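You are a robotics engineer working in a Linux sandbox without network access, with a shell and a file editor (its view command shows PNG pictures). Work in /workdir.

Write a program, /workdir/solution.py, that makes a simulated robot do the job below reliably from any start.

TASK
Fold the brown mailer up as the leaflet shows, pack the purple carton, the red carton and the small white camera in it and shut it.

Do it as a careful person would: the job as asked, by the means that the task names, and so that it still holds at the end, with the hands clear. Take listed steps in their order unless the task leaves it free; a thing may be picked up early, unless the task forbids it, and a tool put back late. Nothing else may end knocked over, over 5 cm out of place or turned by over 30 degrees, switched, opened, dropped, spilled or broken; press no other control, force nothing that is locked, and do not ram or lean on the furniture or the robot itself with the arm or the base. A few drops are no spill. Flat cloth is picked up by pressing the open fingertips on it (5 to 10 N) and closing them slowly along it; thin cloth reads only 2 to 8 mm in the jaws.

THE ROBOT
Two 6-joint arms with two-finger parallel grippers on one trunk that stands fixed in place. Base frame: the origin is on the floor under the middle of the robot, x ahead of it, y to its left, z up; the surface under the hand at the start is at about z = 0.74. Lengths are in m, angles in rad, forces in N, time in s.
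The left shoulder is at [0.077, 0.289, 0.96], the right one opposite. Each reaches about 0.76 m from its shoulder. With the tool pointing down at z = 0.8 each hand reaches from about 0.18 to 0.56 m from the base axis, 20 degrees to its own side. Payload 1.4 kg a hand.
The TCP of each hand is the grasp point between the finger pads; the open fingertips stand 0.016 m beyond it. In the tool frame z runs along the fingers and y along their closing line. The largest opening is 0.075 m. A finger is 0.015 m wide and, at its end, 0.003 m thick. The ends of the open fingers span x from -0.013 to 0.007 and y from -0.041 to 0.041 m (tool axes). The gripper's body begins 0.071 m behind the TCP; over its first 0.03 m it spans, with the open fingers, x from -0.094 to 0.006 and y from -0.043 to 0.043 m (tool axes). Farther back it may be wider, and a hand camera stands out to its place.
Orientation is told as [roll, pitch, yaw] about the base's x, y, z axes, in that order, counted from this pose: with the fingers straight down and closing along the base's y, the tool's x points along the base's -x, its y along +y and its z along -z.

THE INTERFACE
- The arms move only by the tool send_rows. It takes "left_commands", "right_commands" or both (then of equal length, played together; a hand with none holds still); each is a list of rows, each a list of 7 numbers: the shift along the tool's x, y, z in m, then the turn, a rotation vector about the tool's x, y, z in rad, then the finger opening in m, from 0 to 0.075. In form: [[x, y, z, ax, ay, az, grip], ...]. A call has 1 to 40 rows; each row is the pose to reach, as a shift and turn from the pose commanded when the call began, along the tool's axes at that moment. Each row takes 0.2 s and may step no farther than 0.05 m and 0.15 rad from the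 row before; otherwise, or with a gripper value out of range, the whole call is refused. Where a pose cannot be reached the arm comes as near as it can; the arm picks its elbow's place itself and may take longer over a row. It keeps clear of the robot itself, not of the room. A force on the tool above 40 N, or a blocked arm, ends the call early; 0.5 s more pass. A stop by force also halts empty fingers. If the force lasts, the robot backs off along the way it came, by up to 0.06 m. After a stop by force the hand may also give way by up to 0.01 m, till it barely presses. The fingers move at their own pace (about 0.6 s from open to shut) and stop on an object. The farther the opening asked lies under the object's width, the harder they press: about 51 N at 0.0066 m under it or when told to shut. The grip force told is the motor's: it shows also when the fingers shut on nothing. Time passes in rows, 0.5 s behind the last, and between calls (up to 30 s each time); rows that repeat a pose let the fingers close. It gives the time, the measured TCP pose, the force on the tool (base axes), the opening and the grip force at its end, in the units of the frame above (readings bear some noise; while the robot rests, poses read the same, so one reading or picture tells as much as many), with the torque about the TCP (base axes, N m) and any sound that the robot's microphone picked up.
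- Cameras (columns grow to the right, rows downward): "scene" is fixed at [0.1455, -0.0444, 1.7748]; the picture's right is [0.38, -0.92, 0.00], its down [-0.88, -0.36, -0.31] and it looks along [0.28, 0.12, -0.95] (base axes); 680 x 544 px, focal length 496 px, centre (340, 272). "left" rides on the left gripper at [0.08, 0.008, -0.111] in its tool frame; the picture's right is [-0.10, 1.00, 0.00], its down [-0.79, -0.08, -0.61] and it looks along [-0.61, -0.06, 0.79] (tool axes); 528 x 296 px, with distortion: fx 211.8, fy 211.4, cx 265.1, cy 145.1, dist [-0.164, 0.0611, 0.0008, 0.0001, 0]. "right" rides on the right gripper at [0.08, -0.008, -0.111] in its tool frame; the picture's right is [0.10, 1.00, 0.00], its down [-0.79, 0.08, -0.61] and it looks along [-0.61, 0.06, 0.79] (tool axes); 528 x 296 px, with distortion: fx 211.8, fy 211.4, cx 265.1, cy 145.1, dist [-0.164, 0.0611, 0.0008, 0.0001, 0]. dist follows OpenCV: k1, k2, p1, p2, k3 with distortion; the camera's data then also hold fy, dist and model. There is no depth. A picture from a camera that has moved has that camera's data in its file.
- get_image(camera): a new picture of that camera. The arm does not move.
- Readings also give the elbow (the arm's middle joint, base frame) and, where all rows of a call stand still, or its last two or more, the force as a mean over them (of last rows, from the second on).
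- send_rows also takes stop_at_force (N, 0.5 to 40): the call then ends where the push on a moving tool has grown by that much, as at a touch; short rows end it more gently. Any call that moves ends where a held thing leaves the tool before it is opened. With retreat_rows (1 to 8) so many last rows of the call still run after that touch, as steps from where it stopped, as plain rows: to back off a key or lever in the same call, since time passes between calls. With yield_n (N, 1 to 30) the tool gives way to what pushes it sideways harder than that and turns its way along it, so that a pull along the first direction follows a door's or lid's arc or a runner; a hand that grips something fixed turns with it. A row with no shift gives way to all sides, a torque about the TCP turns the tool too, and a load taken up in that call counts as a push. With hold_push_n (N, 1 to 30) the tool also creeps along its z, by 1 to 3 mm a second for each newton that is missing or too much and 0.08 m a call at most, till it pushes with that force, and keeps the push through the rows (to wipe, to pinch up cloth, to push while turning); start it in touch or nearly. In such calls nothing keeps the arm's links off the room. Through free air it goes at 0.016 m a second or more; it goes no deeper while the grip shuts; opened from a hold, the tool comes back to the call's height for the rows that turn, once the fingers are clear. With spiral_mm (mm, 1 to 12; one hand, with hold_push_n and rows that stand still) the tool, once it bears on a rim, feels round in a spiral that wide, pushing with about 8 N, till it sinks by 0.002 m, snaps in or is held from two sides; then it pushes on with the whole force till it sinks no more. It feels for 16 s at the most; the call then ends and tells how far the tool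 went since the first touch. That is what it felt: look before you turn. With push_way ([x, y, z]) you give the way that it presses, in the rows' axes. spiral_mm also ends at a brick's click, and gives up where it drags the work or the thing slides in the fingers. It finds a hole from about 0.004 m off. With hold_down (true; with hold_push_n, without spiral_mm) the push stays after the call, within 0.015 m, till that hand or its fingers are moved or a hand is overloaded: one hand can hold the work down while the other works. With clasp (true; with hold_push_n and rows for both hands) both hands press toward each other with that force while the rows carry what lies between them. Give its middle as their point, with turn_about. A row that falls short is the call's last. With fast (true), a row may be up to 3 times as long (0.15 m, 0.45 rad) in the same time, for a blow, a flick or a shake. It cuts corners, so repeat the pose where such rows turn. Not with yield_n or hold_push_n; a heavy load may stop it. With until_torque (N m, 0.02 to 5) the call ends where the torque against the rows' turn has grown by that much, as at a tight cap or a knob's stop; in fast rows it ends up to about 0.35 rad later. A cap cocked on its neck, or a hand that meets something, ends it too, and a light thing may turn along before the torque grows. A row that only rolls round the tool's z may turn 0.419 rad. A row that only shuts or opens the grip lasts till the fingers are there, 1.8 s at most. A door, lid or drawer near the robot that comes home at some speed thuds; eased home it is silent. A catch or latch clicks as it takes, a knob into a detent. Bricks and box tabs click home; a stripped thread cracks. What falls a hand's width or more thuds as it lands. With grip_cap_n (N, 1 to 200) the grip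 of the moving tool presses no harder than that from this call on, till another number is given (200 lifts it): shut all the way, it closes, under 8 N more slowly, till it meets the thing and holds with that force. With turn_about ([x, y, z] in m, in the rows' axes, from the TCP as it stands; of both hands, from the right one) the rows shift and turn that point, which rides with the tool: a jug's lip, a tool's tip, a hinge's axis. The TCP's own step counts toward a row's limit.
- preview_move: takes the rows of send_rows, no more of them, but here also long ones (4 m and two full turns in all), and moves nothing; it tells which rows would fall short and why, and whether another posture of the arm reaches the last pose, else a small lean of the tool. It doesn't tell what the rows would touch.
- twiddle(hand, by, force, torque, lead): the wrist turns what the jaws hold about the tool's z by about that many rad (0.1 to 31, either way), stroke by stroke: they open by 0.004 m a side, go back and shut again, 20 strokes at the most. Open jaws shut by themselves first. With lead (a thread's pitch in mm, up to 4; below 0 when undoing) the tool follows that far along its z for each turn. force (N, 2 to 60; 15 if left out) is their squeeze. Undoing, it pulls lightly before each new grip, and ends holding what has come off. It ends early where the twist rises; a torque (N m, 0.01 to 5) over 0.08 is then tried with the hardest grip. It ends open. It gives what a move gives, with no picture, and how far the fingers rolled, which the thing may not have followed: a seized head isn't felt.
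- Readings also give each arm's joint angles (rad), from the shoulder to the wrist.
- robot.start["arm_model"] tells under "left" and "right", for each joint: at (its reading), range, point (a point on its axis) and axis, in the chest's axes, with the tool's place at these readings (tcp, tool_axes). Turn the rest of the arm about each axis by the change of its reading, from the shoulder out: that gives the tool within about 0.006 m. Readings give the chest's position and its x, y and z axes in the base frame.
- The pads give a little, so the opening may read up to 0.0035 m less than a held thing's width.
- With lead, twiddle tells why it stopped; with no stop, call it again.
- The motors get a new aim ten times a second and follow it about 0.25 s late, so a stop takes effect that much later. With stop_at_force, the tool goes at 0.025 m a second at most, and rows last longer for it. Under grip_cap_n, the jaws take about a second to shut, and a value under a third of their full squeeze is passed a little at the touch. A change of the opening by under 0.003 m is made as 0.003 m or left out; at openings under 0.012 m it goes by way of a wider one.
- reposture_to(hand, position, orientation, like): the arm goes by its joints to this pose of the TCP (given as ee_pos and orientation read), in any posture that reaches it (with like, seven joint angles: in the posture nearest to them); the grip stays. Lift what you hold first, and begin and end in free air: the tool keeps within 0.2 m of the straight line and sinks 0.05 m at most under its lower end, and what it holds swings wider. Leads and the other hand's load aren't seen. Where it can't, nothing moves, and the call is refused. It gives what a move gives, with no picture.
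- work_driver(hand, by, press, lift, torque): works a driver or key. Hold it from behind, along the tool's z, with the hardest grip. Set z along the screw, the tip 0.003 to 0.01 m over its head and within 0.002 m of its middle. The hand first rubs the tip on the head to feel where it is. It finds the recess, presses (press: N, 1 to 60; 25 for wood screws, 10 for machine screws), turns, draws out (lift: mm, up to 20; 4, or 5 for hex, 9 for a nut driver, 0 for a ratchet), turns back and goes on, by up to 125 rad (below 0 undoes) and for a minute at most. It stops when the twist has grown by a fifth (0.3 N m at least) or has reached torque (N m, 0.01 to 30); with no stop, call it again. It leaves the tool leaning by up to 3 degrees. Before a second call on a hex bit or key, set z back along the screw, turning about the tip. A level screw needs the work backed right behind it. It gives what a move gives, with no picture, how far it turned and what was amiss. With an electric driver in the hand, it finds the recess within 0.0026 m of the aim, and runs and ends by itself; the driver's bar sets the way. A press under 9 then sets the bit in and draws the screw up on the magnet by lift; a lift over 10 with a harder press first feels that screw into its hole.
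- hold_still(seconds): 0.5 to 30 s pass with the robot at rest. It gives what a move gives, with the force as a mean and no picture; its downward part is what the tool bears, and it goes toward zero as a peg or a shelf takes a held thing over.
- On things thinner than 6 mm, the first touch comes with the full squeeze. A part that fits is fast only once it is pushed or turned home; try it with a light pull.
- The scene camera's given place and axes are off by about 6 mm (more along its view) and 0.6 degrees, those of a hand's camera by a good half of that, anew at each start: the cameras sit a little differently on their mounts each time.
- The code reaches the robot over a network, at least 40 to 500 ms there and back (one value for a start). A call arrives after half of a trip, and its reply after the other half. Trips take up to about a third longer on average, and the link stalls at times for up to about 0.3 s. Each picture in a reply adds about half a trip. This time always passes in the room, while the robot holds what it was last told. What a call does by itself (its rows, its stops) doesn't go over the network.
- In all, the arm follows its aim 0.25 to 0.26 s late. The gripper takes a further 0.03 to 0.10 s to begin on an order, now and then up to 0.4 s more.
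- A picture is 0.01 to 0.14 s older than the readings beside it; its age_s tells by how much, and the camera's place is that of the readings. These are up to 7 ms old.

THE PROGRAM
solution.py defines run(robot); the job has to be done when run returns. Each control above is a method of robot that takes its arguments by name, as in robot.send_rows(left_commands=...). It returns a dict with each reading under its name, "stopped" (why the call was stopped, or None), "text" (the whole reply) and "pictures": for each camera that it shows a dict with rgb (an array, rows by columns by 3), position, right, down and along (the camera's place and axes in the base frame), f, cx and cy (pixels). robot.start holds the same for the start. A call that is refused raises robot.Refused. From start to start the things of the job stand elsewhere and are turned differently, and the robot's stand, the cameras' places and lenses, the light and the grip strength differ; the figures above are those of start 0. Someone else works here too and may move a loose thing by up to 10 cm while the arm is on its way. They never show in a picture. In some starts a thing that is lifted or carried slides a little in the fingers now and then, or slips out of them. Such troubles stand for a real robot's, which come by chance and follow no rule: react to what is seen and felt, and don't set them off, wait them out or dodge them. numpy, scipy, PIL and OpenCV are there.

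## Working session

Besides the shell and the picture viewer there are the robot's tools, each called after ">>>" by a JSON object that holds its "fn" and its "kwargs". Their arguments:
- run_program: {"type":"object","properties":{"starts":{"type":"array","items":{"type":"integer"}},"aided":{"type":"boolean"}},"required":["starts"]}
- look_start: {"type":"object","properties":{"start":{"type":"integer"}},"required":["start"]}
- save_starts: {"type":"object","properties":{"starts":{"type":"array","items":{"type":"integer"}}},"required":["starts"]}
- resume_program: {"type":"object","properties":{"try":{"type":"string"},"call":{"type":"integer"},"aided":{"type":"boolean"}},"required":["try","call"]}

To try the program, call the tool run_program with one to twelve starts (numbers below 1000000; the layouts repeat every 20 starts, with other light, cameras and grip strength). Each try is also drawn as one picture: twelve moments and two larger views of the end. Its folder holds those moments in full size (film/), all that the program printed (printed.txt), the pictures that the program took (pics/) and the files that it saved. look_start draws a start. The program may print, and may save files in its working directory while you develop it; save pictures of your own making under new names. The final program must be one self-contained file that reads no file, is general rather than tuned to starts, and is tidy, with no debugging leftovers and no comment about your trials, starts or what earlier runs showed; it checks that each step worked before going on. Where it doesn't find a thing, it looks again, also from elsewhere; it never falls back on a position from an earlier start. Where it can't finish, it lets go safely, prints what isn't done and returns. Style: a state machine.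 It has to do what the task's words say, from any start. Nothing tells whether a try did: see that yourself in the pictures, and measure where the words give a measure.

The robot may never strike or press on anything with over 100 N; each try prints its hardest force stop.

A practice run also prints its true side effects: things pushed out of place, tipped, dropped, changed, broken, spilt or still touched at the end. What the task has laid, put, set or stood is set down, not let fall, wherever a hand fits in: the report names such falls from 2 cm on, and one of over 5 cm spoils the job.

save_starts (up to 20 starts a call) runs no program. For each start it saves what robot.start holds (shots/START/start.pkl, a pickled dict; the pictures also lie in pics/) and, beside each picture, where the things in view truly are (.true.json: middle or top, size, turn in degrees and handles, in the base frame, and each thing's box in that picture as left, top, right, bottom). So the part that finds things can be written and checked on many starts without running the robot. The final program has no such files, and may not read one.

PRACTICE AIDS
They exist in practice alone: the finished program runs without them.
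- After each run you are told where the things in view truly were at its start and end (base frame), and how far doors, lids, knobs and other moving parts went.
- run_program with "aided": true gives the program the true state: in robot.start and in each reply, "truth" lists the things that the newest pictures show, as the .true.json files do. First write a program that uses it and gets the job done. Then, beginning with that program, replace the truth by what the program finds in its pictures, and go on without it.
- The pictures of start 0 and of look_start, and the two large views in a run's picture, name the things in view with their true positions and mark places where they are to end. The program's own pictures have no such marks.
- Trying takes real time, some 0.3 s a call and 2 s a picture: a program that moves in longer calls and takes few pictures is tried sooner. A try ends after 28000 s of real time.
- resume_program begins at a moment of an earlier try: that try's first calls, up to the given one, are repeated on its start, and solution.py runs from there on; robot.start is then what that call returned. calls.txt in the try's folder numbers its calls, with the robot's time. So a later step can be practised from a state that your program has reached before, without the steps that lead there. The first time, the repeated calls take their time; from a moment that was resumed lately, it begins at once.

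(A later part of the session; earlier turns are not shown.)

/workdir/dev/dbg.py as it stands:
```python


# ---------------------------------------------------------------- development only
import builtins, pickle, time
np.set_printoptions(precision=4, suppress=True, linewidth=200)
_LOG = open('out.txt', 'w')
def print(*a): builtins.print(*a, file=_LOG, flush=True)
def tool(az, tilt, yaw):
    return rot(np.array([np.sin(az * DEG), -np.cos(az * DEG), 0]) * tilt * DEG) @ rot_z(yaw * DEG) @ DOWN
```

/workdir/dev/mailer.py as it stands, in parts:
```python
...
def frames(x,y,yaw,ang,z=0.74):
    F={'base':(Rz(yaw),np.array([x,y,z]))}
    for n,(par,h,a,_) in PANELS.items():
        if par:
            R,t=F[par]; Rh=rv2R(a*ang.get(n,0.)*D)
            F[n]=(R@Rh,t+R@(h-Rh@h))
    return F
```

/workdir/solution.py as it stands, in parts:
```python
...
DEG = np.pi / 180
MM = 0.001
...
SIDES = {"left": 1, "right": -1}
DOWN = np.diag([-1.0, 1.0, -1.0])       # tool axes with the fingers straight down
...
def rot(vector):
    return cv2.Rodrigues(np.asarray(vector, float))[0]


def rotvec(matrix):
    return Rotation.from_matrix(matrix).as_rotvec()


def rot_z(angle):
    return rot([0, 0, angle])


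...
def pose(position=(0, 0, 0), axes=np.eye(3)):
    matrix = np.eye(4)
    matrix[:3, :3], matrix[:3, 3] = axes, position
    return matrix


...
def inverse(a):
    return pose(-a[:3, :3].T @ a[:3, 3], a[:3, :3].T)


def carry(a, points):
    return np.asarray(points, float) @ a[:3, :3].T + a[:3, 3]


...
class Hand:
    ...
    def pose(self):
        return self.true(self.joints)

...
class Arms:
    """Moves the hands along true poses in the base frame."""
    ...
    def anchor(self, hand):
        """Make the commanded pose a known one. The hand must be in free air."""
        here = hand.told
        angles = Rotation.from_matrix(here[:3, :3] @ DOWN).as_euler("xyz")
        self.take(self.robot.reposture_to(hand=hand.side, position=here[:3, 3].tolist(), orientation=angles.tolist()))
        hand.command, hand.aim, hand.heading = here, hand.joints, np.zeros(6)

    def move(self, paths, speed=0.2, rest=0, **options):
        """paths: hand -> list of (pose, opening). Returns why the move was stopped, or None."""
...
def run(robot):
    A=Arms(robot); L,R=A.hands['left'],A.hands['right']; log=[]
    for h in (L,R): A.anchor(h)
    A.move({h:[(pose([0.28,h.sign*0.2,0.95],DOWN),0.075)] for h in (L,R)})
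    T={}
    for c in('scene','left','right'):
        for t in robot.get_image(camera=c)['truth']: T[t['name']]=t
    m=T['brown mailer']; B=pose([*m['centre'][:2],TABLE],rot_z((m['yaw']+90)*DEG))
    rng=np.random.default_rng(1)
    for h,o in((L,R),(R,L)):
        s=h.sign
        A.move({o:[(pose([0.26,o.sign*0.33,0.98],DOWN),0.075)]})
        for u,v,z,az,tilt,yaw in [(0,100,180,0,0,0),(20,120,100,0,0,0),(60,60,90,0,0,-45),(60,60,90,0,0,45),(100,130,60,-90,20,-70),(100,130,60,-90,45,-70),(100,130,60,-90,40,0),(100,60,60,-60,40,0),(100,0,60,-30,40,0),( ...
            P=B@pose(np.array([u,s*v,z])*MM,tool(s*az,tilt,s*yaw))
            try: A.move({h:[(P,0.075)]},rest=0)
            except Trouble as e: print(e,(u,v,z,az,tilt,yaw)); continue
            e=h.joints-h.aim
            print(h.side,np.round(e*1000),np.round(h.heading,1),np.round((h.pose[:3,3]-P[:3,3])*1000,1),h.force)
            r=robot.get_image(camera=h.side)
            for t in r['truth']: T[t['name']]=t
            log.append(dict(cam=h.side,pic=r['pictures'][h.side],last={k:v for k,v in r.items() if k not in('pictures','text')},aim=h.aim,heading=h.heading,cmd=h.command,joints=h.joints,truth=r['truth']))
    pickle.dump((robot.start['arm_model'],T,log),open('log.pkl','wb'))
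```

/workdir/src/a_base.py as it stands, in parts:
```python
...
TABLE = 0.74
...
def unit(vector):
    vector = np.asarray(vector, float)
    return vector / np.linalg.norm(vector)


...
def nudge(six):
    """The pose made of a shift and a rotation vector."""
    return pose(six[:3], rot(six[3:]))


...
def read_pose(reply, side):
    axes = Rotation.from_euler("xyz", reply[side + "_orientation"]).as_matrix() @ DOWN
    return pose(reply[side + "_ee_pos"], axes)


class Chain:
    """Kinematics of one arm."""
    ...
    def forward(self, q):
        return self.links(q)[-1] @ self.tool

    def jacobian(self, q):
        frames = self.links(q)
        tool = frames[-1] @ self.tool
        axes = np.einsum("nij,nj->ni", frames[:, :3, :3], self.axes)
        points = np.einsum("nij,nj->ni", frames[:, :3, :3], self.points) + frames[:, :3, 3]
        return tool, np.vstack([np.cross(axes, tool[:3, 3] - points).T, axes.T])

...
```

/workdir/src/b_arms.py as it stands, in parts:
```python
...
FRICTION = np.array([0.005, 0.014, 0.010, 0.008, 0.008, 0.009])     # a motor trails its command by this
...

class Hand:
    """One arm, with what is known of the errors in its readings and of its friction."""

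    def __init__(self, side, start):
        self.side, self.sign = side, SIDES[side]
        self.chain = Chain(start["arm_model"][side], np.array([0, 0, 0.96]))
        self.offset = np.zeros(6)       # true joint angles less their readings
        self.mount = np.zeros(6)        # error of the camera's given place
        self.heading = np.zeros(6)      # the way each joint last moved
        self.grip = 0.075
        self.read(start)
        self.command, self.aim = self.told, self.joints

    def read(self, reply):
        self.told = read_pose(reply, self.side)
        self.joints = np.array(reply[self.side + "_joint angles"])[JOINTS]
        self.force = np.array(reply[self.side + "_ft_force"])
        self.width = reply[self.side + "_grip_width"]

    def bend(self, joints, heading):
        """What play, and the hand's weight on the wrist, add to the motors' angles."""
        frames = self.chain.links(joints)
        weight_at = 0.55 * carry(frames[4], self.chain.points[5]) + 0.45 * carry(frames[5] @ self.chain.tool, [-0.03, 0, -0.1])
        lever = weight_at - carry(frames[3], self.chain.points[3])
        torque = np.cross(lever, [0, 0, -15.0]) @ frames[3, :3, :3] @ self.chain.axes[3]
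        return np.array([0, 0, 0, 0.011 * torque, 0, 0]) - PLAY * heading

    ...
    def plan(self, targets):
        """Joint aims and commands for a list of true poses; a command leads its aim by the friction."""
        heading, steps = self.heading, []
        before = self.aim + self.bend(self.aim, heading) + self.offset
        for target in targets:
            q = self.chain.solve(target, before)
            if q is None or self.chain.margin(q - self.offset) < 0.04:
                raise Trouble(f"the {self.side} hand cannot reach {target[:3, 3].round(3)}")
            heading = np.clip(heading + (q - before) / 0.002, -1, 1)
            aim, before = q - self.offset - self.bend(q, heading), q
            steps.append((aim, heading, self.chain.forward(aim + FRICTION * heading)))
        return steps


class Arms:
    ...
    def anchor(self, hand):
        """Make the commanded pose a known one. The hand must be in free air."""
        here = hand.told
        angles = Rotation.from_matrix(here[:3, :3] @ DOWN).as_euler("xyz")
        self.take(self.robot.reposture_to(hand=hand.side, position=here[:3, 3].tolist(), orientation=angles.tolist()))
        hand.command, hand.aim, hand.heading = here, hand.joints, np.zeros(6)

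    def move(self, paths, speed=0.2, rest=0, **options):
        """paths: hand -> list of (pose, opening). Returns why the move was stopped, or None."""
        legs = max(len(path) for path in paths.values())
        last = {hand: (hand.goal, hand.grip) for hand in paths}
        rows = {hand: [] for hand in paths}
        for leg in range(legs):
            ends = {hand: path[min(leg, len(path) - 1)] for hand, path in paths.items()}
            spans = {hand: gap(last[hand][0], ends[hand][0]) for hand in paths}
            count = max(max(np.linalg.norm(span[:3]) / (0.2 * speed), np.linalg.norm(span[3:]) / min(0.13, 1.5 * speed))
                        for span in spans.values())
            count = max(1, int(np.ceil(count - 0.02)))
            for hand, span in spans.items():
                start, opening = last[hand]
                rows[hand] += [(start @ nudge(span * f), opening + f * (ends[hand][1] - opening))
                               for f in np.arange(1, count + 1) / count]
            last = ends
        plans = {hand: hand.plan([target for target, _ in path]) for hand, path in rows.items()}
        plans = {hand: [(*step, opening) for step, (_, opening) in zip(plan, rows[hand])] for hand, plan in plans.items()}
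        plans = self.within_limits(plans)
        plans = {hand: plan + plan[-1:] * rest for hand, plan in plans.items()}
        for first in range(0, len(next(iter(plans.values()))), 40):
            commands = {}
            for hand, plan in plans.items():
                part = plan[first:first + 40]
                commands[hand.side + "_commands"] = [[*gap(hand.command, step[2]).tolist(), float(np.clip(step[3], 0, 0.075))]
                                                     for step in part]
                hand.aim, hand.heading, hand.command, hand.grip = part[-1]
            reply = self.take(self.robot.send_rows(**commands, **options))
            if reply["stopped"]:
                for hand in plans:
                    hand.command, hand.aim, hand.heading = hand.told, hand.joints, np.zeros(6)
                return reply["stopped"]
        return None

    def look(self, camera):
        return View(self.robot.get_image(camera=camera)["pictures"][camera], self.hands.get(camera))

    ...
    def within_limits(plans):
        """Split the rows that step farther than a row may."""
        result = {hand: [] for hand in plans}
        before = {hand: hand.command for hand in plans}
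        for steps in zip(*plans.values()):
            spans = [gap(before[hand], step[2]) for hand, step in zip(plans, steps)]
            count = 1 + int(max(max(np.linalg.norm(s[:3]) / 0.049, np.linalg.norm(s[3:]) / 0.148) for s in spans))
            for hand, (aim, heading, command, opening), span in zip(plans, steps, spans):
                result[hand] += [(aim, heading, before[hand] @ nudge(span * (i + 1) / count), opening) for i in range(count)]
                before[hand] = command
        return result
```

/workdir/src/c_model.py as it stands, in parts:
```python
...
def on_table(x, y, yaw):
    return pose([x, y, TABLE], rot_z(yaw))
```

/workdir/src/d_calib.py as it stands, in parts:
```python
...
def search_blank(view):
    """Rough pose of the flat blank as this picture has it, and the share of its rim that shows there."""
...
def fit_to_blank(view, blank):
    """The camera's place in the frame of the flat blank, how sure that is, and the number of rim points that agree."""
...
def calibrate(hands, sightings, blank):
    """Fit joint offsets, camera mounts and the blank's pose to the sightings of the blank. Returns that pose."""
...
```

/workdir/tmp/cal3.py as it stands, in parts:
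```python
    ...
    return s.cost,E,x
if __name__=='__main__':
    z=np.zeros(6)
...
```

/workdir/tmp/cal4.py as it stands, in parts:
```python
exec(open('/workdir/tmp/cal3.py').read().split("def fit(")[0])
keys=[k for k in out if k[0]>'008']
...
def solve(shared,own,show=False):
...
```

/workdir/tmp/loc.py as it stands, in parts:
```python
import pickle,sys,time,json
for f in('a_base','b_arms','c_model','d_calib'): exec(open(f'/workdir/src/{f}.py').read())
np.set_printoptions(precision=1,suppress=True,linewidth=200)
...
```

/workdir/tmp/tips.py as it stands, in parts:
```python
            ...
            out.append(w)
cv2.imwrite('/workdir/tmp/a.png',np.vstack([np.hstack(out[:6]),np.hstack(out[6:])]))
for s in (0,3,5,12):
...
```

```bash
cd /workdir
cat > dev/mk.sh <<'E'
#!/bin/bash
cd /workdir; cat src/[a-e]_*.py dev/dbg.py dev/$1.py > solution.py; python3 -m py_compile solution.py
E
chmod +x dev/mk.sh
cat > src/e_cell.py <<'E'


# ---------------------------------------------------------------- the work place

def tool_axes(sign, towards, tilt, yaw):
    """Fingers turned by yaw about the vertical, then tilted to point towards an azimuth; mirrored if sign is -1."""
    towards, yaw = sign * towards * DEG, sign * yaw * DEG
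    return rot(np.array([np.sin(towards), -np.cos(towards), 0]) * tilt * DEG) @ rot_z(yaw) @ DOWN


def stance(frame, sign, tip, angles, opening=0.0, finger=0):
    """A way point in a frame, told for the left side in mm and degrees.

    tip is the middle between the fingertips, or with finger = 1 or -1 the end of that finger's pad.
    """
    axes = tool_axes(sign, *angles)
    point = np.array([tip[0], sign * tip[1], tip[2]]) - axes @ [0, sign * finger * opening / 2, 16]
    return frame @ pose(point * MM, axes), opening * MM


ROOM = on_table(0, 0, 0)
SURVEY = [((20, 130, 150), (0, 0, 0)), ((100, 140, 50), (-90, 20, -70)), ((100, 140, 50), (-90, 42, -70)),
          ((40, 120, 70), (-20, 12, 45)), ((-10, 110, 90), (-50, 20, -20))]


class Cell:
    """The robot, the mailer and what is known of them."""

    def __init__(self, robot):
        self.arms = Arms(robot)
        self.left, self.right = self.arms.hands["left"], self.arms.hands["right"]
        self.both = (self.left, self.right)
        self.box = None
        self.angles = {}

    def survey(self):
        """Find the flat blank and calibrate the hands on it."""
        for hand in self.both:
            self.arms.anchor(hand)
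        self.arms.move({hand: [stance(ROOM, hand.sign, (330, 130, 200), (0, 0, 0), 75)] for hand in self.both})
        sightings, frame = [], None
        for tip, angles in [(None, None)] + SURVEY:
            if tip:
                self.arms.move({hand: [stance(frame, hand.sign, tip, angles, 75)] for hand in self.both})
            views = [self.arms.look(hand.side) for hand in self.both]
            for view in views:
                guess = self.box if self.box is not None else search_blank(view)[0]
                place, spread, count = fit_to_blank(view, guess)
                print('count', count)
                if count > 90:
                    sightings.append((view, place, spread))
            if self.box is None:
                self.box = search_blank(views[0])[0]
            self.box = calibrate(self.both, sightings, self.box)
            if frame is None:
                frame = on_table(0.33, np.clip(self.box[1, 3], -0.03, 0.08), 0)
        self.sightings = sightings
E
cat >> dev/dbg.py <<'E'
class Dev(Cell):
    def __init__(s, robot):
        super().__init__(robot); s.robot = robot; s.tr = {}; s.shots = []
    def truth(s, *cams, tag=''):
        seen = {}
        for c in cams or ('scene',):
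            r = s.robot.get_image(camera=c)
            for t in r.get('truth') or []: seen[t['name'].replace('brown mailer ', '')] = t
        s.tr.update(seen); m = seen.get('brown mailer', {})
        print('   ANG', tag, m.get('centre'), m.get('yaw'), m.get('tilt'), {k: t['now'] for k, t in seen.items() if abs(t.get('now', 0)) >= 1})
        return seen
    def go(s, speed=0.2, rest=0, frame=None, say=True, opts={}, **ways):
        """ways: side -> list of (tip, angles, opening, finger[, sign])"""
        f = s.box if frame is None else frame
        paths = {s.arms.hands[k]: [stance(f, w[4] if len(w) > 4 else SIDES[k], *w[:4]) for w in (v if isinstance(v, list) else [v])] for k, v in ways.items()}
        st = s.arms.move(paths, speed, rest, **opts); r = s.arms.reply
        extra = {k: v for k, v in r.items() if not (k.startswith(('left_', 'right_', 'chest', 'left joints', 'right joints')) or k in ('text', 't', 'truth', 'pictures', 'stopped'))}
        if st or extra: print('   **', st, extra)
        if say:
            for k, v in ways.items():
                w = v[-1] if isinstance(v, list) else v; w = (*w, 0, 0)[:4] if len(w) < 4 else w; h = s.arms.hands[k]; sg = w[4] if len(w) > 4 else h.sign
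                p = carry(inverse(f) @ h.pose, np.array([0, sg * w[3] * h.width / 2, .016])) * 1000 * [1, sg, 1]
                print('%.0f' % r['t'], k[0], 'cmd', np.round(w[0]), 'is', np.round(p, 1), 'F', np.round(f[:3, :3].T @ h.force * [1, sg, 1], 1), 'w %.1f' % (h.width * 1000))
        return st
E
cat > dev/e6.py <<'E'
def run(robot):
    c=Dev(robot); c.survey()
    c.truth('left','right'); print('box',c.box[:3,3],rotvec(c.box[:3,:3])[2]/DEG)
    for h in c.both: print(h.offset/DEG,h.mount*1000)
    H=(-90,35,-90)
    c.go(left=((100,165,40),(-90,6,0),50,1),right=((0,10,40),H,0,0),say=False)
    c.go(right=((0,10,-14),H,0,0),speed=.06)
    E=(-90,6,0)
    for k in range(3):
        c.go(left=((100,164,12),E,50,1),speed=.1)
        c.go(left=((100,164,-4-2*k),E,50,1),speed=.04)
        c.go(left=((100,132,-4-2*k),E,50,1),speed=.03)
        c.go(left=[((100,130,12),E,50,1),((100,126,32),E,50,1)],speed=.12)
        c.truth('left')
        c.go(left=[((100,150,45),E,50,1),((100,175,40),E,50,1)],say=False)
        a=c.truth('left').get('left back ear',{}).get('now',0)
        if a>4: break
    F=(-90,20,0)
    def arc(a,r=45): return ((100,100+r*np.cos(a*DEG)+3*np.sin(a*DEG),1.3+r*np.sin(a*DEG)-3*np.cos(a*DEG)),F,0,0)
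    c.go(left=[((100,172,20),F,0,0),((100,168,-1),F,0,0)],speed=.08)
    c.go(left=[((100,148,0),F,0,0)]+[arc(a) for a in range(15,121,15)],speed=.05); c.truth('left')
    for a in(150,165,180):
        c.go(left=[arc(a-15),arc(a)],speed=.05); c.truth('left')
        c.go(left=[arc(130),arc(100),arc(70,50),arc(50,55)],speed=.08,say=False); c.truth('left',tag='rest')
        c.go(left=[arc(70),arc(100),arc(125)],speed=.08,say=False)
    c.go(left=[arc(100),arc(70,50),arc(60,80),arc(100,85),arc(125,55)],speed=.08,say=False)
    F=(0,0,0)
    def back(a): return ((100,100+45*np.cos(a*DEG)-5*np.sin(a*DEG),1.3+45*np.sin(a*DEG)+4*np.cos(a*DEG)),F,0,0)
    for a in(60,30,0):
        c.go(left=[back(x) for x in range(110,a-1,-10)],speed=.06); c.truth('left')
        c.go(left=[back(x) for x in range(a+10,121,20)],speed=.08,say=False); c.truth('left',tag='rest')
    robot.hold_still(seconds=20); c.truth('left',tag='later')
E
dev/mk.sh e6
```

```text
(no output)
```

>>> {"fn": "run_program", "kwargs": {"starts": [11], "aided": true}}

```text
start 11: the program ran to its end; ended at 92 s after 64 calls; force stops 0; side effects: mailer is still touched; picture: runs/009_start11/film.png
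truly, at the start (base frame, m): brown mailer middle [0.369, 0.002, 0.741], turned -92.0 degrees; purple carton middle [0.495, -0.225, 0.748], turned -86.0 degrees; brown mailer inside top [0.373, 0.002, 0.743], turned -92.0 degrees; red carton middle [0.634, -0.232, 0.748], turned -119.0 degrees; small white camera middle [0.483, 0.225, 0.754], turned -85.0 degrees; brown mailer right wall top middle [0.363, -0.176, 0.741], turned to 0.0 degrees (shut 90.0, open 0.0); brown mailer right inner wall middle [0.362, -0.214, 0.741], turned to 0.0 degrees (shut 90.0, open 0.0); brown mailer left front ear middle [0.277, 0.133, 0.741], turned to -0.0 degrees (shut 90.0, open 0.0); brown mailer right outer wall middle [0.364, -0.137, 0.741], turned to 0.0 degrees (shut 90.0, open 0.0); brown mailer left outer wall middle [0.373, 0.141, 0.741], turned to 0.0 degrees (shut 90.0, open 0.0); brown mailer left wall top middle [0.375, 0.18, 0.741], turned to 0.0 degrees (shut 90.0, open 0.0); brown mailer left inner wall middle [0.376, 0.218, 0.741], turned to 0.0 degrees (shut 90.0, open 0.0); brown mailer right front ear middle [0.269, -0.122, 0.741], turned to -0.0 degrees (shut 90.0, open 0.0); brown mailer right back ear middle [0.46, -0.129, 0.741], turned to 0.0 degrees (shut 90.0, open 0.0); brown mailer front wall middle [0.272, 0.005, 0.741], turned to 0.0 degrees (shut 90.0, open 0.0); travel bottle middle [0.495, -0.32, 0.782], turned -115.0 degrees
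truly, at the end (base frame, m): brown mailer middle [0.374, 0.01, 0.741], turned -92.0 degrees; purple carton middle [0.495, -0.225, 0.748], turned -86.0 degrees; brown mailer inside top [0.378, 0.01, 0.743], turned -92.0 degrees; red carton middle [0.634, -0.232, 0.748], turned -119.0 degrees; small white camera middle [0.483, 0.225, 0.754], turned -85.0 degrees; brown mailer left back ear middle [0.474, 0.13, 0.756], turned to 31.1 degrees (shut 90.0, open 0.0); brown mailer back wall middle [0.471, 0.006, 0.741], turned to 0.0 degrees (shut 90.0, open 0.0); brown mailer front wall middle [0.277, 0.013, 0.742], turned to 0.0 degrees (shut 90.0, open 0.0); brown mailer left lid wing middle [0.571, 0.121, 0.742], turned to 0.0 degrees (shut 90.0, open 0.0); brown mailer right outer wall middle [0.369, -0.129, 0.741], turned to 0.0 degrees (shut 90.0, open 0.0); brown mailer left outer wall middle [0.379, 0.149, 0.741], turned to 0.0 degrees (shut 90.0, open 0.0); brown mailer lid middle [0.566, 0.003, 0.741], turned to -0.0 degrees (shut 90.0, open 0.0); brown mailer right back ear middle [0.465, -0.121, 0.742], turned to 0.0 degrees (shut 90.0, open 0.0); brown mailer right front ear middle [0.274, -0.114, 0.742], turned to 0.0 degrees (shut 90.0, open 0.0); brown mailer left wall top middle [0.38, 0.188, 0.741], turned to 0.0 degrees (shut 90.0, open 0.0); brown mailer right wall top middle [0.367, -0.168, 0.741], turned to -0.0 degrees (shut 90.0, open 0.0)
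truly, parts that move: brown mailer right wall top turns from 90 (shut) to 0 (open) degrees: 0 at the start, 0 to 0 on the way, -0 at the end; brown mailer right inner wall turns from 90 (shut) to 0 (open) degrees: 0 at the start, 0 to 0 on the way, 0 at the end; brown mailer left front ear turns from 90 (shut) to 0 (open) degrees: -0 at the start, -0 to -0 on the way, -0 at the end; brown mailer right outer wall turns from 90 (shut) to 0 (open) degrees: 0 at the start, 0 to 0 on the way, 0 at the end; brown mailer left outer wall turns from 90 (shut) to 0 (open) degrees: 0 at the start, 0 to 0 on the way, 0 at the end; brown mailer left wall top turns from 90 (shut) to 0 (open) degrees: 0 at the start, 0 to 0 on the way, 0 at the end; brown mailer left inner wall turns from 90 (shut) to 0 (open) degrees: 0 at the start, 0 to 0 on the way, -0 at the end; brown mailer right front ear turns from 90 (shut) to 0 (open) degrees: -0 at the start, -0 to -0 on the way, 0 at the end
```

```bash
cd /workdir && cat $(ls -d runs/* | tail -1)/out.txt | tr '\n' '~' | sed 's/~count/ /g' | tr '~' '\n' | cut -c1-170
```

```text
count 272  279  217  196  188  191  207  227  130  122  204  201
   ANG  [0.369, 0.002, 0.741] -92.0 0 {}
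box [0.3569 0.004  0.74  ] -1.5112082925824621
[ 0.2972 -0.4581  0.5805  2.733   1.6812  2.1484] [-0.6511  6.8133  1.0085  0.1971  2.4699 -1.834 ]
[ 1.2203 -0.1838  0.3273  1.8756  1.8749 -0.2085] [ 1.6913  2.0717 10.9008  2.3858 -4.2998 -3.6664]
24 r cmd [  0  10 -14] is [1.4 3.1 7.2] F [-3.4  5.6 13.7] w 0.0
26 l cmd [100 164  12] is [ 99.5 165.1  11.6] F [-1.3  0.1  1.9] w 50.1
26 l cmd [100 164  -4] is [ 98.4 164.5   2.8] F [-0.5 -0.1  5.7] w 50.1
28 l cmd [100 132  -4] is [ 98.7 157.9   3.3] F [-3.1  6.7  5.1] w 50.1
29 l cmd [100 126  32] is [ 98.8 152.8  28.3] F [ 0.7  5.2 -1.6] w 50.4
   ANG  [0.373, 0.008, 0.741] -92.0 0 {'left back ear': 25.0}
   ANG  [0.373, 0.008, 0.741] -92.0 0 {'left back ear': 7.8}
32 l cmd [100 168  -1] is [100.  168.    2.4] F [-0.2  2.9  5.5] w 0.0
37 l cmd [100.  80.  42.] is [99.9 86.3 40.7] F [-3.5  2.5  0.4] w 0.0
   ANG  [0.373, 0.009, 0.741] -92.0 0 {'left back ear': 119.0}
38 l cmd [100.  63.  26.] is [100.8  68.6  26.2] F [-3.   1.5  1.5] w 0.0
   ANG  [0.373, 0.009, 0.741] -92.0 0 {'left back ear': 151.4}
   ANG rest [0.373, 0.009, 0.741] -92.0 0 {'left back ear': 77.5}
44 l cmd [100.  57.  16.] is [100.7  61.   17. ] F [-2.1  1.6  1.4] w 0.0
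   ANG  [0.373, 0.009, 0.741] -92.0 0 {'left back ear': 166.1}
   ANG rest [0.373, 0.009, 0.741] -92.0 0 {'left back ear': 86.0}
50 l cmd [100.  55.   4.] is [99.8 59.4 12.1] F [-3.5  3.4  4. ] w 0.0
   ANG  [0.373, 0.009, 0.741] -92.0 0 {'left back ear': 172.0}
   ANG rest [0.373, 0.009, 0.741] -92.0 0 {'left back ear': 93.5}
60 l cmd [100. 118.  42.] is [ 99.  119.1  40.4] F [ 2.6 -1.  -0.2] w 0.0
   ANG  [0.374, 0.009, 0.741] -92.0 0 {'left back ear': 63.4}
   ANG rest [0.374, 0.009, 0.741] -92.0 0 {'left back ear': 73.4}
64 l cmd [100. 136.  27.] is [100.  137.3  25.3] F [ 3.8 -2.2 -1. ] w 0.0
   ANG  [0.374, 0.01, 0.741] -92.0 0 {'left back ear': 28.7}
   ANG rest [0.374, 0.01, 0.741] -92.0 0 {'left back ear': 60.6}
69 l cmd [100. 145.   5.] is [101.  146.    5.7] F [-1.6  0.4  2. ] w 0.0
   ANG  [0.374, 0.01, 0.741] -92.0 0 {}
   ANG rest [0.374, 0.01, 0.741] -92.0 0 {'left back ear': 31.1}
   ANG later [0.374, 0.01, 0.741] -92.0 0 {'left back ear': 31.1}
```

```bash
cd /workdir
cat > dev/rep.py <<'E'
"""Own physics replica with a mock of the robot's interface (no pictures)."""
import sys, os, pickle, mujoco, numpy as np, cv2
from scipy.spatial import ConvexHull
G = {}
for f in ('a_base', 'c_model'): exec(open(f'/workdir/src/{f}.py').read(), G)
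globals().update({k: v for k, v in G.items() if not k.startswith('__')})
ST = pickle.load(open('/workdir/shots/0/start.pkl', 'rb'))
KP = np.array([80, 80, 80, 10, 10, 10.]); FR = np.array([0.005, 0.014, 0.010, 0.008, 0.008, 0.009])
def S(a): return ' '.join('%.5f' % x for x in np.ravel(a))
def quat(R): return Rotation.from_matrix(R).as_quat()[[3, 0, 1, 2]]
def boxpts(x, y, z): return np.array([[a, b, c] for a in x for b in y for c in z], float)
def cyl(c, ax, r, h):
    ax = unit(ax); a = unit(np.cross(ax, [.3, .5, .8])); b = np.cross(ax, a)
    return np.array([np.array(c) + s * h * ax + r * (np.cos(t) * a + np.sin(t) * b) for s in (1, -1) for t in np.arange(10) * np.pi / 5])
def fsec(z, x0): t = 3 + (16 - z) * 22 / 84; return [(6.5 if z < 10 else 5.5, 0, z), (6.5 if z < 10 else 5.5, t, z), (x0, 0, z), (x0, min(t, 3 + (16 - z) * .12), z)]
FING = [np.array(fsec(16, -5) + fsec(0, -12)), np.array(fsec(0, -12) + fsec(-8, -27) + fsec(-38, -55) + fsec(-58, -94) + fsec(-68, -94))]
BODY = {'rail': boxpts((-94, 6), (-43, 43), (-85, -70)), 'cyl': cyl((-44, 0, -141), (0, 0, 1), 31, 56), 'cam': boxpts((72, 102), (-20, 20), (-136, -106)), 'brk': boxpts((-14, 80), (-12, 12), (-140, -125))}
class Refused(Exception): pass
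class Rep:
    Refused = Refused
    def __init__(s, box=(.35, .03, 0), angles={}, k=1.3, mu=.45, muc=.4, items=None, yt=-.358, xt=.353):
        s.meshes = {}; s.col = {}; s.ch = {h: Chain(ST['arm_model'][h], np.array([0, 0, .96])) for h in SIDES}
        def geom(name, pts, col, extra=''):
            s.meshes[name] = np.array(pts); s.col[name] = col; return f'<geom name="{name}" type="mesh" mesh="{name}" {extra}/>'
        def panel(n):
            par, pt, ax, o = PANELS[n]; o = o.copy(); c = o.mean(0)
            if n == 'front': o = o[[0, 1, 2, -1]]
            if par: o[:2] += np.cross(ax, [0, 0, 1])[:2] * -.0004
            L = np.linalg.norm(o[1] - o[0]); kk = k * L
            j = '<freejoint name="box"/>' if not par else f'<joint name="{n}" pos="{S(pt)}" axis="{S(ax)}" stiffness="{kk}" frictionloss="{kk * 10 * DEG}" damping="{kk * .02}" armature="1e-4" range="-2.0 3.1" solreffriction=".004 1" solimpfriction=".999 .9999 .001"/>'
            g = geom(n, [[*p, z] for p in o for z in (0, CARD * MM)], (110, 160, 205), f'density="190" friction="{muc}" contype="2" conaffinity="7"')
            return f'<body name="{n}">{j}{g}' + ''.join(panel(m) for m in PANELS if PANELS[m][0] == n) + '</body>'
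        def arm(h):
            ch = s.ch[h]; x = ''; T = ch.tool; P = ch.points; A = ch.axes; rob = 'contype="4" conaffinity="7" mass="0" friction="1" priority="2"'; c = h[0].upper()
            for i, m in enumerate((.5, 1.2, 1., .45, .4, .7)):
                com = (P[i] + P[i + 1]) / 2 if i < 5 else carry(T, [-.03, 0, -.1])
                x += f'<body name="{h}{i}" gravcomp="1"><inertial pos="{S(com)}" mass="{m}" diaginertia="{S([m * .002] * 3)}"/><joint name="{h}{i}" pos="{S(P[i])}" axis="{S(A[i])}" armature="{.03 if i < 3 else .004}" frictionloss="{KP[i] * FR[i]}" solreffriction=".004 1" solimpfriction=".999 .9999 .001"/>'
                if i == 2: x += geom(c + 'fore', cyl((P[2] + P[3]) / 2 + [0, 0, .03], P[3] - P[2], .035, .13), (230, 230, 230), rob)
                if i == 3: x += geom(c + 'j4', cyl(P[3], A[3], .032, .035), (90, 90, 90), rob) + geom(c + 'j5', cyl(P[4] + unit(P[4] - P[5]) * [1, 1, 0] * .03, A[4], .03, .03), (90, 90, 90), rob)
            for n, p in BODY.items(): x += geom(c + n, carry(T, p * MM), (70, 70, 70), rob)
            for sg in (1, -1):
                x += f'<body name="{h}f{sg}" gravcomp="1"><inertial pos="{S(T[:3, 3])}" mass=".05" diaginertia="1e-5 1e-5 1e-5"/><joint name="{h}f{sg}" type="slide" axis="{S(T[:3, 1] * sg)}" range="0 .0375" armature=".3" damping="60"/>'
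                x += ''.join(geom(f'{c}{"tip" if i == 0 else "fin"}{"+" if sg * SIDES[h] > 0 else "-"}', carry(T, p * [1, sg, 1] * MM), (60, 60, 60) if i else (40, 40, 120), rob) for i, p in enumerate(FING)) + '</body>'
            return x + '</body>' * 6
        st = 'contype="1" conaffinity="6"'
        w = f'<geom name="table" type="plane" size="2 2 .1" pos="0 0 .74" friction="{mu}" priority="1" {st}/>' + geom('shelf', boxpts((-.075, .17), (-.44, .44), (.8, .855)), (120, 120, 120), st)
        w += geom('shirts', boxpts((xt - .115, xt + .115), (yt - .095, yt + .095), (.74, .782)), (60, 60, 200), st) + geom('bottles', boxpts((xt + .127, xt + .215), (yt - .043, yt + .103), (.74, .824)), (90, 160, 90), st)
        w += geom('tray', boxpts((xt - .123, xt + .123), (yt + .677, yt + .94), (.74, .775)), (40, 80, 120), st) + geom('teal', boxpts((xt - .06, xt + .08), (yt + .72, yt + .9), (.74, .84)), (130, 130, 20), st)
        w += geom('leaflet', np.array([[xt + a, yt + b, c] for a, c in ((.28, .74), (.43, .995), (.43, .74)) for b in (.51, .94)]), (220, 220, 220), st)
        for n, (p, sz) in (items or {}).items():
            w += f'<body name="{n}" pos="{S([p[0], p[1], TABLE + sz[2] / 2])}" euler="0 0 {p[2]}"><freejoint/>' + geom(n, boxpts(*[(-a / 2, a / 2) for a in sz]), (160, 60, 160), 'contype="2" conaffinity="7" mass=".04" friction=".5"') + '</body>'
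        w += panel('base') + arm('left') + arm('right')
        act = ''.join(f'<position joint="{h}{i}" kp="{KP[i]}" kv="{KP[i] * .07}"/>' for h in SIDES for i in range(6)) + ''.join(f'<position joint="{h}f1" kp="15000" forcerange="-100 100"/>' for h in SIDES)
        eq = ''.join(f'<joint joint1="{h}f1" joint2="{h}f-1" solref=".004 1" solimp=".99 .999 .001"/>' for h in SIDES)
        ex = ''.join(f'<exclude body1="{h}{a}" body2="{h}{b}"/>' for h in SIDES for a, b in [(2, 5), (3, 5), ('f1', 'f-1'), (3, 'f1'), (3, 'f-1')])
        ex += ''.join(f'<exclude body1="{h} outer" body2="{h} inner"/>' for h in SIDES)
        ms = ''.join(f'<mesh name="{n}" vertex="{S(p)}"/>' for n, p in s.meshes.items())
        s.m = m = mujoco.MjModel.from_xml_string(f'<mujoco><compiler angle="radian"/><option timestep=".002" integrator="implicitfast" cone="elliptic" impratio="10"/><default><geom solref=".005 1" solimp=".98 .995 .0005"/></default><asset>{ms}</asset><worldbody>{w}</worldbody><actuator>{act}</actuator><equality>{eq}</equality><contact>{ex}</contact></mujoco>')
        s.d = d = mujoco.MjData(m); s.names = [n for n in PANELS if n != 'base']; s.qa = np.array([m.joint(n).qposadr[0] for n in s.names])
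        s.ja = {h: np.array([m.joint(f'{h}{i}').qposadr[0] for i in range(6)]) for h in SIDES}
        d.joint('box').qpos = [box[0], box[1], TABLE, *quat(rot_z(box[2] * DEG))]
        a = np.array([angles.get(n, angles.get(n.split(' ', 1)[-1], 0)) for n in s.names]) * DEG; d.qpos[s.qa] = a; m.qpos_spring[s.qa] = a - np.clip(a, -9 * DEG, 9 * DEG)
        s.q = {h: s.ch[h].at.copy() for h in SIDES}; s.cmd = {h: s.ch[h].tool.copy() for h in SIDES}; s.g = {h: .075 for h in SIDES}; s.gn = dict(s.g); s.err = {h: np.eye(4) for h in SIDES}
        for h in SIDES:
            for sg in (1, -1): d.joint(f'{h}f{sg}').qpos = .0375
        s.u = np.zeros(12); s.cons = {}; s.peak = np.zeros((2, len(s.names))); s.latched = set(); s.frames = []; s.hull = {n: ConvexHull(p) for n, p in s.meshes.items()}
        for h in SIDES:
            s.cmd[h] = pose([.27, SIDES[h] * .26, 1.0], DOWN); s.q[h] = s.ch[h].solve(s.cmd[h], s.ch[h].at); d.qpos[s.ja[h]] = s.q[h] - s.ch[h].at
        s.u = np.r_[[d.qpos[s.ja[h]] for h in SIDES]].ravel(); s.run(.1); s.start = dict(s.reply(), arm_model=ST['arm_model']); s.clear()
    def clear(s): s.cons = {}; s.peak[:] = s.d.qpos[s.qa]
    def run(s, dur, q0=None):
        m, d = s.m, s.d; n = int(round(dur / .02)); q1 = np.r_[[s.q[h] - s.ch[h].at for h in SIDES]].ravel(); f = np.zeros(6)
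        for i in range(n):
            s.u += .13 * ((q1 if q0 is None else q0 + (q1 - q0) * (i + 1) / n) - s.u); d.ctrl[:12] = s.u
            for j, h in enumerate(SIDES): s.gn[h] += np.clip(s.g[h] - s.gn[h], -.0025, .0025); d.ctrl[12 + j] = s.gn[h] / 2
            mujoco.mj_step(m, d, 10); a = d.qpos[s.qa]; p = m.qpos_spring[s.qa]
            p = np.clip(p, np.where(a > 25 * DEG, np.maximum(.565 * (a - 25 * DEG), 0), a - 41 * DEG), a + 41 * DEG)
            for h in SIDES:
                ix = [s.names.index(f'{h} {x}') for x in ('outer', 'top', 'inner')]
                if abs(a[ix[0]] / DEG - 90) < 8 and abs(a[ix].sum() / DEG - 270) < 6: s.latched.add(h)
                if h in s.latched: p[ix] = np.pi / 2; m.jnt_stiffness[[m.joint(s.names[k]).id for k in ix]] = 1.5
            m.qpos_spring[s.qa] = p; s.peak = np.array([np.minimum(s.peak[0], a), np.maximum(s.peak[1], a)])
            if i % 2 == 0:
                for k in range(d.ncon):
                    g1, g2 = d.contact.geom[k]
                    if g1 == 0 and m.geom_contype[g2] == 2: continue
                    mujoco.mj_contactForce(m, d, k, f)
                    if f[0] > .15: key = '/'.join(sorted((m.geom(g1).name, m.geom(g2).name))); s.cons[key] = max(s.cons.get(key, 0), f[0])
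    def reply(s):
        r = dict(stopped=None, t=s.d.time, text='')
        for h in SIDES:
            ch = s.ch[h]; q = s.d.qpos[s.ja[h]] + ch.at; T, J = ch.jacobian(q); F = -np.linalg.solve(J.T, KP * (s.q[h] - q))
            r.update({h + '_ee_pos': T[:3, 3], h + '_orientation': Rotation.from_matrix(T[:3, :3] @ DOWN).as_euler('xyz'), h + '_joint angles': np.insert(q, 2, 0), h + '_ft_force': F[:3], h + '_grip_width': 2 * s.d.joint(h + 'f1').qpos[0]})
        return r
    def send_rows(s, left_commands=None, right_commands=None, **kw):
        rows = {h: r for h, r in (('left', left_commands), ('right', right_commands)) if r}; c0 = dict(s.cmd)
        for i in range(len(next(iter(rows.values())))):
            q0 = np.r_[[s.q[h] - s.ch[h].at for h in SIDES]].ravel()
            for h, r in rows.items(): s.cmd[h] = c0[h] @ nudge(np.array(r[i][:6])); s.q[h] = s.ch[h].solve(s.cmd[h], s.q[h]); s.g[h] = r[i][6]
            s.run(.2, q0)
        s.run(.6); return s.reply()
    def reposture_to(s, hand, position, orientation):
        s.cmd[hand] = pose(position, Rotation.from_euler('xyz', orientation).as_matrix() @ DOWN); s.q[hand] = s.ch[hand].solve(s.cmd[hand], s.q[hand]); s.run(.4); return s.reply()
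    def hold_still(s, seconds): s.run(seconds); return s.reply()
    def base(s): b = s.d.body('base'); return pose(b.xpos, b.xmat.reshape(3, 3))
    def angles(s): return dict(zip(s.names, s.d.qpos[s.qa] / DEG))
    def report(s):
        sh = lambda n: n.replace('left ', 'l').replace('right ', 'r').replace('front ear', 'FE').replace('back ear', 'BE')
        B = s.base(); rv = rotvec(B[:3, :3]) / DEG; a = s.d.qpos[s.qa] / DEG; lo, hi = s.peak / DEG
        t = ' '.join(f'{sh(n)}={x:.0f}' + (f'[{l:.0f}..{u:.0f}]' if max(u - x, x - l) > 4 and (u - x > 4 and x - l > 4 or True) else '') for n, x, l, u in zip(s.names, a, lo, hi) if u - l > 2)
        t = f'    box {B[0, 3] * 1000:.0f} {B[1, 3] * 1000:.0f} z{(B[2, 3] - TABLE) * 1000:.0f} yaw {rv[2]:.0f} | {t} | ' + ' '.join(f'{sh(k)}:{v:.0f}' for k, v in s.cons.items()) + (f' LATCHED {s.latched}' if s.latched else '')
        s.clear(); return t
    def draw(s, az, el, size=330, span=.42, at=(0, 0, .08)):
        az, el = az * DEG, el * DEG; f = -np.array([np.cos(el) * np.cos(az), np.cos(el) * np.sin(az), np.sin(el)]); r = unit(np.cross(f, [0, 0, 1.])); dn = np.cross(f, r)
        c = s.base()[:3, 3] * [1, 1, 0] + [0, 0, TABLE] + at; im = np.full((size, size, 3), 245, np.uint8); zb = np.full((size, size), 1e9); X, Y = np.meshgrid(np.arange(size), np.arange(size))
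        for n, p in s.meshes.items():
            if n in ('shelf', 'leaflet', 'teal') and el < 60 * DEG: continue
            b = s.d.body(s.m.geom(n).bodyid[0]); R = b.xmat.reshape(3, 3); V = (p @ R.T + b.xpos - c) @ np.array([r, dn, f]).T * size / span + [size / 2, size / 2, 0]
            for tri, eq in zip(s.hull[n].simplices, s.hull[n].equations):
                N = np.array([r, dn, f]) @ R @ eq[:3]
                if N[2] > -1e-3: continue
                mk = np.zeros((size, size), np.uint8); cv2.fillConvexPoly(mk, np.round(V[tri, :2]).astype(np.int32), 1); ys, xs = np.nonzero(mk)
                z = np.clip(V[tri[0], 2] - (N[0] * (xs - V[tri[0], 0]) + N[1] * (ys - V[tri[0], 1])) / N[2], V[tri, 2].min(), V[tri, 2].max()); ok = z < zb[ys, xs]
                zb[ys[ok], xs[ok]] = z[ok]; im[ys[ok], xs[ok]] = np.clip(np.array(s.col[n]) * (.8 + .45 * N @ [-.45, -.6, -.5]) + 15, 0, 255)
        e = cv2.Laplacian(np.minimum(zb, 600).astype(np.float32), cv2.CV_32F); im[e > 2.5] = 0
        return im
    def snap(s, *views, tag='', **kw):
        for v in views or ((200, 35),): im = s.draw(*v, **kw); cv2.putText(im, tag, (3, 12), 0, .45, (200, 0, 0)); s.frames.append(im)
    def save(s, cols=4):
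        if s.frames:
            fr = s.frames + [s.frames[0] * 0] * (-len(s.frames) % cols); cv2.imwrite('/workdir/tmp/a.png', np.vstack([np.hstack(fr[i:i + cols]) for i in range(0, len(fr), cols)]))
def load(*extra):
    import glob
    g = {}; os.chdir('/workdir/tmp')
    for f in sorted(glob.glob('/workdir/src/[a-e]_*.py')) + ['/workdir/dev/dbg.py'] + [f'/workdir/dev/{e}.py' for e in extra]: exec(compile(open(f).read(), f, 'exec'), g)
    g['print'] = print; g['PLAY'][:] = 0; g['Hand'].bend = lambda s, j, h: np.zeros(6); return g
if __name__ == '__main__':
    g = load(sys.argv[1]); r = Rep(**g.get('SETUP', {}))
    try: g['run'](r)
    finally: r.save(g.get('COLS', 4))
E
python3 - <<'E'
s=open('/workdir/src/b_arms.py').read()
s=s.replace('''

class Hand:
    """One arm''','''STIFFNESS = np.array([80, 80, 80, 10, 10, 10]) / 1.1                # of the joints, in N m per rad


class Hand:
    """One arm''')
s=s.replace("        self.grip = 0.075\n","        self.grip = 0.075\n        self.push = np.zeros(3)         # the force that the fingertips are told to exert\n")
s=s.replace('''        """Joint aims and commands for a list of true poses; a command leads its aim by the friction."""''','''        """Joint aims and commands for way points; a command leads its aim by the friction and the push."""''')
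s=s.replace("        for target in targets:\n","        for target, opening, push in targets:\n")
s=s.replace('''            steps.append((aim, heading, self.chain.forward(aim + FRICTION * heading)))
''','''            torque = self.chain.jacobian(q)[1].T @ np.r_[push, np.cross(target[:3, 2] * 0.016, push)]
            steps.append((aim, heading, self.chain.forward(aim + FRICTION * heading + torque / STIFFNESS), opening, push))
''')
s=s.replace("list of (pose, opening).","list of (pose, opening, push).")
s=s.replace("last = {hand: (hand.goal, hand.grip) for hand in paths}","last = {hand: (hand.goal, hand.grip, hand.push) for hand in paths}")
s=s.replace('''                        for span in spans.values())
            count = max(1, int(np.ceil(count - 0.02)))''','''                        for span in spans.values())
            count = max(count, *(np.linalg.norm(ends[hand][2] - last[hand][2]) / 4 for hand in paths))
            count = max(1, int(np.ceil(count - 0.02)))''')
s=s.replace('''                start, opening = last[hand]
                rows[hand] += [(start @ nudge(span * f), opening + f * (ends[hand][1] - opening))
''','''                start, opening, push = last[hand]
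                rows[hand] += [(start @ nudge(span * f), opening + f * (ends[hand][1] - opening), push + f * (ends[hand][2] - push))
''')
s=s.replace('''        plans = {hand: hand.plan([target for target, _ in path]) for hand, path in rows.items()}
        plans = {hand: [(*step, opening) for step, (_, opening) in zip(plan, rows[hand])] for hand, plan in plans.items()}
        plans = self.within_limits(plans)
''','''        plans = self.within_limits({hand: hand.plan(path) for hand, path in rows.items()})
''')
s=s.replace("hand.aim, hand.heading, hand.command, hand.grip = part[-1]","hand.aim, hand.heading, hand.command, hand.grip, hand.push = part[-1]")
s=s.replace("                    hand.command, hand.aim, hand.heading = hand.told, hand.joints, np.zeros(6)\n","                    hand.restart()\n")
s=s.replace("        hand.command, hand.aim, hand.heading = here, hand.joints, np.zeros(6)\n","        hand.restart()\n        hand.command = here\n")
s=s.replace('''    def bend(self''','''    def restart(self):
        """The command is now where the hand stands."""
        self.command, self.aim, self.heading, self.push = self.told, self.joints, np.zeros(6), np.zeros(3)

    def bend(self''')
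s=s.replace('''            for hand, (aim, heading, command, opening), span in zip(plans, steps, spans):
                result[hand] += [(aim, heading, before[hand] @ nudge(span * (i + 1) / count), opening) for i in range(count)]
''','''            for hand, (aim, heading, command, *others), span in zip(plans, steps, spans):
                result[hand] += [(aim, heading, before[hand] @ nudge(span * (i + 1) / count), *others) for i in range(count)]
''')
open('/workdir/src/b_arms.py','w').write(s)
s=open('/workdir/src/e_cell.py').read()
s=s.replace("def stance(frame, sign, tip, angles, opening=0.0, finger=0):","def stance(frame, sign, tip, angles, opening=0.0, finger=0, push=(0, 0, 0)):")
s=s.replace("axes), opening * MM\n","axes), opening * MM, frame[:3, :3] @ (np.array(push, float) * [1, sign, 1])\n")
open('/workdir/src/e_cell.py','w').write(s)
s=open('/workdir/dev/dbg.py').read()
i=s.index('class Dev')
s=s[:i]+'''class Dev(Cell):
    def __init__(s, robot):
        super().__init__(robot); s.robot = robot; s.tr = {}; s.rep = hasattr(robot, 'report'); s.tbox = None
    def begin(s):
        if s.rep: s.box = s.robot.base()
        else:
            s.survey(); s.truth('left', 'right'); s.tbox = s.truebox(); s.box0 = s.box
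    def truebox(s):
        m = s.tr['brown mailer']; yaw = (m['yaw'] + 90) * DEG
        return on_table(*m['centre'][:2], yaw)
    def refresh(s):
        if s.rep: B = s.robot.base(); s.box = on_table(B[0, 3], B[1, 3], rotvec(B[:3, :3])[2])
        else: s.box = s.box0 @ inverse(s.tbox) @ s.truebox()
    def truth(s, *cams, tag='', views=()):
        if s.rep:
            print(tag, s.robot.report())
            if views: s.robot.snap(*views, tag=tag)
            return {k: dict(now=v) for k, v in s.robot.angles().items()}
        seen = {}
        for c in cams or ('scene', 'left', 'right'):
            r = s.robot.get_image(camera=c)
            for t in r.get('truth') or []: seen[t['name'].replace('brown mailer ', '')] = t
        sh = lambda n: n.replace('left ', 'l').replace('right ', 'r').replace('front ear', 'FE').replace('back ear', 'BE')
        m = seen.get('brown mailer', {})
        print(tag, '   box', m.get('centre'), m.get('yaw'), m.get('tilt'), ' '.join('%s=%.0f' % (sh(k), t['now']) for k, t in seen.items() if abs(t.get('now', 0) - s.tr.get(k, {}).get('now', 0)) >= 1))
        s.tr.update(seen); return s.tr
    def go(s, speed=0.2, rest=0, frame=None, say=False, sign=None, opts={}, **ways):
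        """ways: side -> list of (tip, angles, opening, finger, push)"""
        f = s.box if frame is None else frame; ways = {k: v if isinstance(v, list) else [v] for k, v in ways.items()}
        st = s.arms.move({s.arms.hands[k]: [stance(f, sign or SIDES[k], *w) for w in v] for k, v in ways.items()}, speed, rest, **opts); r = s.arms.reply
        extra = {k: v for k, v in r.items() if not (k.startswith(('left_', 'right_', 'chest', 'left joints', 'right joints')) or k in ('text', 't', 'truth', 'pictures', 'stopped'))}
        if st or extra: print('   **', st, extra)
        for k, v in ways.items():
            w = (*v[-1], 0, 0); h = s.arms.hands[k]; sg = sign or h.sign
            p = carry(inverse(f) @ h.pose, np.array([0, sg * w[3] * h.width / 2, .016])) * 1000 * [1, sg, 1]
            if say or np.linalg.norm(p - w[0]) > 12: print('  %.0f' % r['t'], k[0], 'cmd', np.round(w[0]), 'err', np.round(p - w[0], 1), 'F', np.round(f[:3, :3].T @ h.force * [1, sg, 1], 1), 'w %.1f' % (h.width * 1000))
        return st
'''
open('/workdir/dev/dbg.py','w').write(s)
E
sed -i "/print('count', count)/d" src/e_cell.py
cat > dev/r1.py <<'E'
def run(robot):
    c=Dev(robot); c.begin()
    H=(-90,35,-90); E=(-90,6,0); V=((120,25),(30,20))
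    c.go(left=((100,165,40),E,50,1),right=((0,10,40),H,0,0))
    c.go(right=[((0,10,5),H,0,0),((0,10,5),H,0,0,(0,0,-12))],speed=.06,say=True)
    c.truth(tag='hold',views=V)
    c.go(left=[((100,163,12),E,50,1),((100,163,1),E,50,1,(0,0,-3)),((100,156,1),E,50,1,(0,-6,-3))],speed=.04,say=True)
    c.go(left=[((100,155,12),E,50,1,(0,-6,0)),((100,151,26),E,50,1,(0,-5,1))],speed=.12,say=True)
    c.truth(tag='lift',views=V)
    c.go(left=[((100,150,45),E,50,1),((100,175,40),E,50,1)])
    c.truth(tag='off')
E
time python3 dev/rep.py r1
```

```text
  5 r cmd [ 0 10  5] err [-2.5  2.1  0.7] F [ 1.1  0.7 18.5] w 0.0
hold     box 350 30 z-0 yaw -0 |  | Rtip-/base:6 Rtip+/base:9
  7 l cmd [100 156   1] err [-1.8 -0.1 -0.6] F [-9.5 10.   4.7] w 50.8
  8 l cmd [100 151  26] err [-1.7 -5.5  7.8] F [-2.1  6.1 -1.1] w 50.6
lift     box 350 30 z-0 yaw -0 | lBE=36[-0..36] | Rtip-/base:7 Rtip+/base:10 Ltip+/table:8 Ltip+/lBE:6
off     box 350 30 z-0 yaw -0 | lBE=9[9..38] | Rtip-/base:6 Rtip+/base:9 Ltip+/lBE:2
real	0m2.814s
user	0m2.593s
sys	0m0.141s
```

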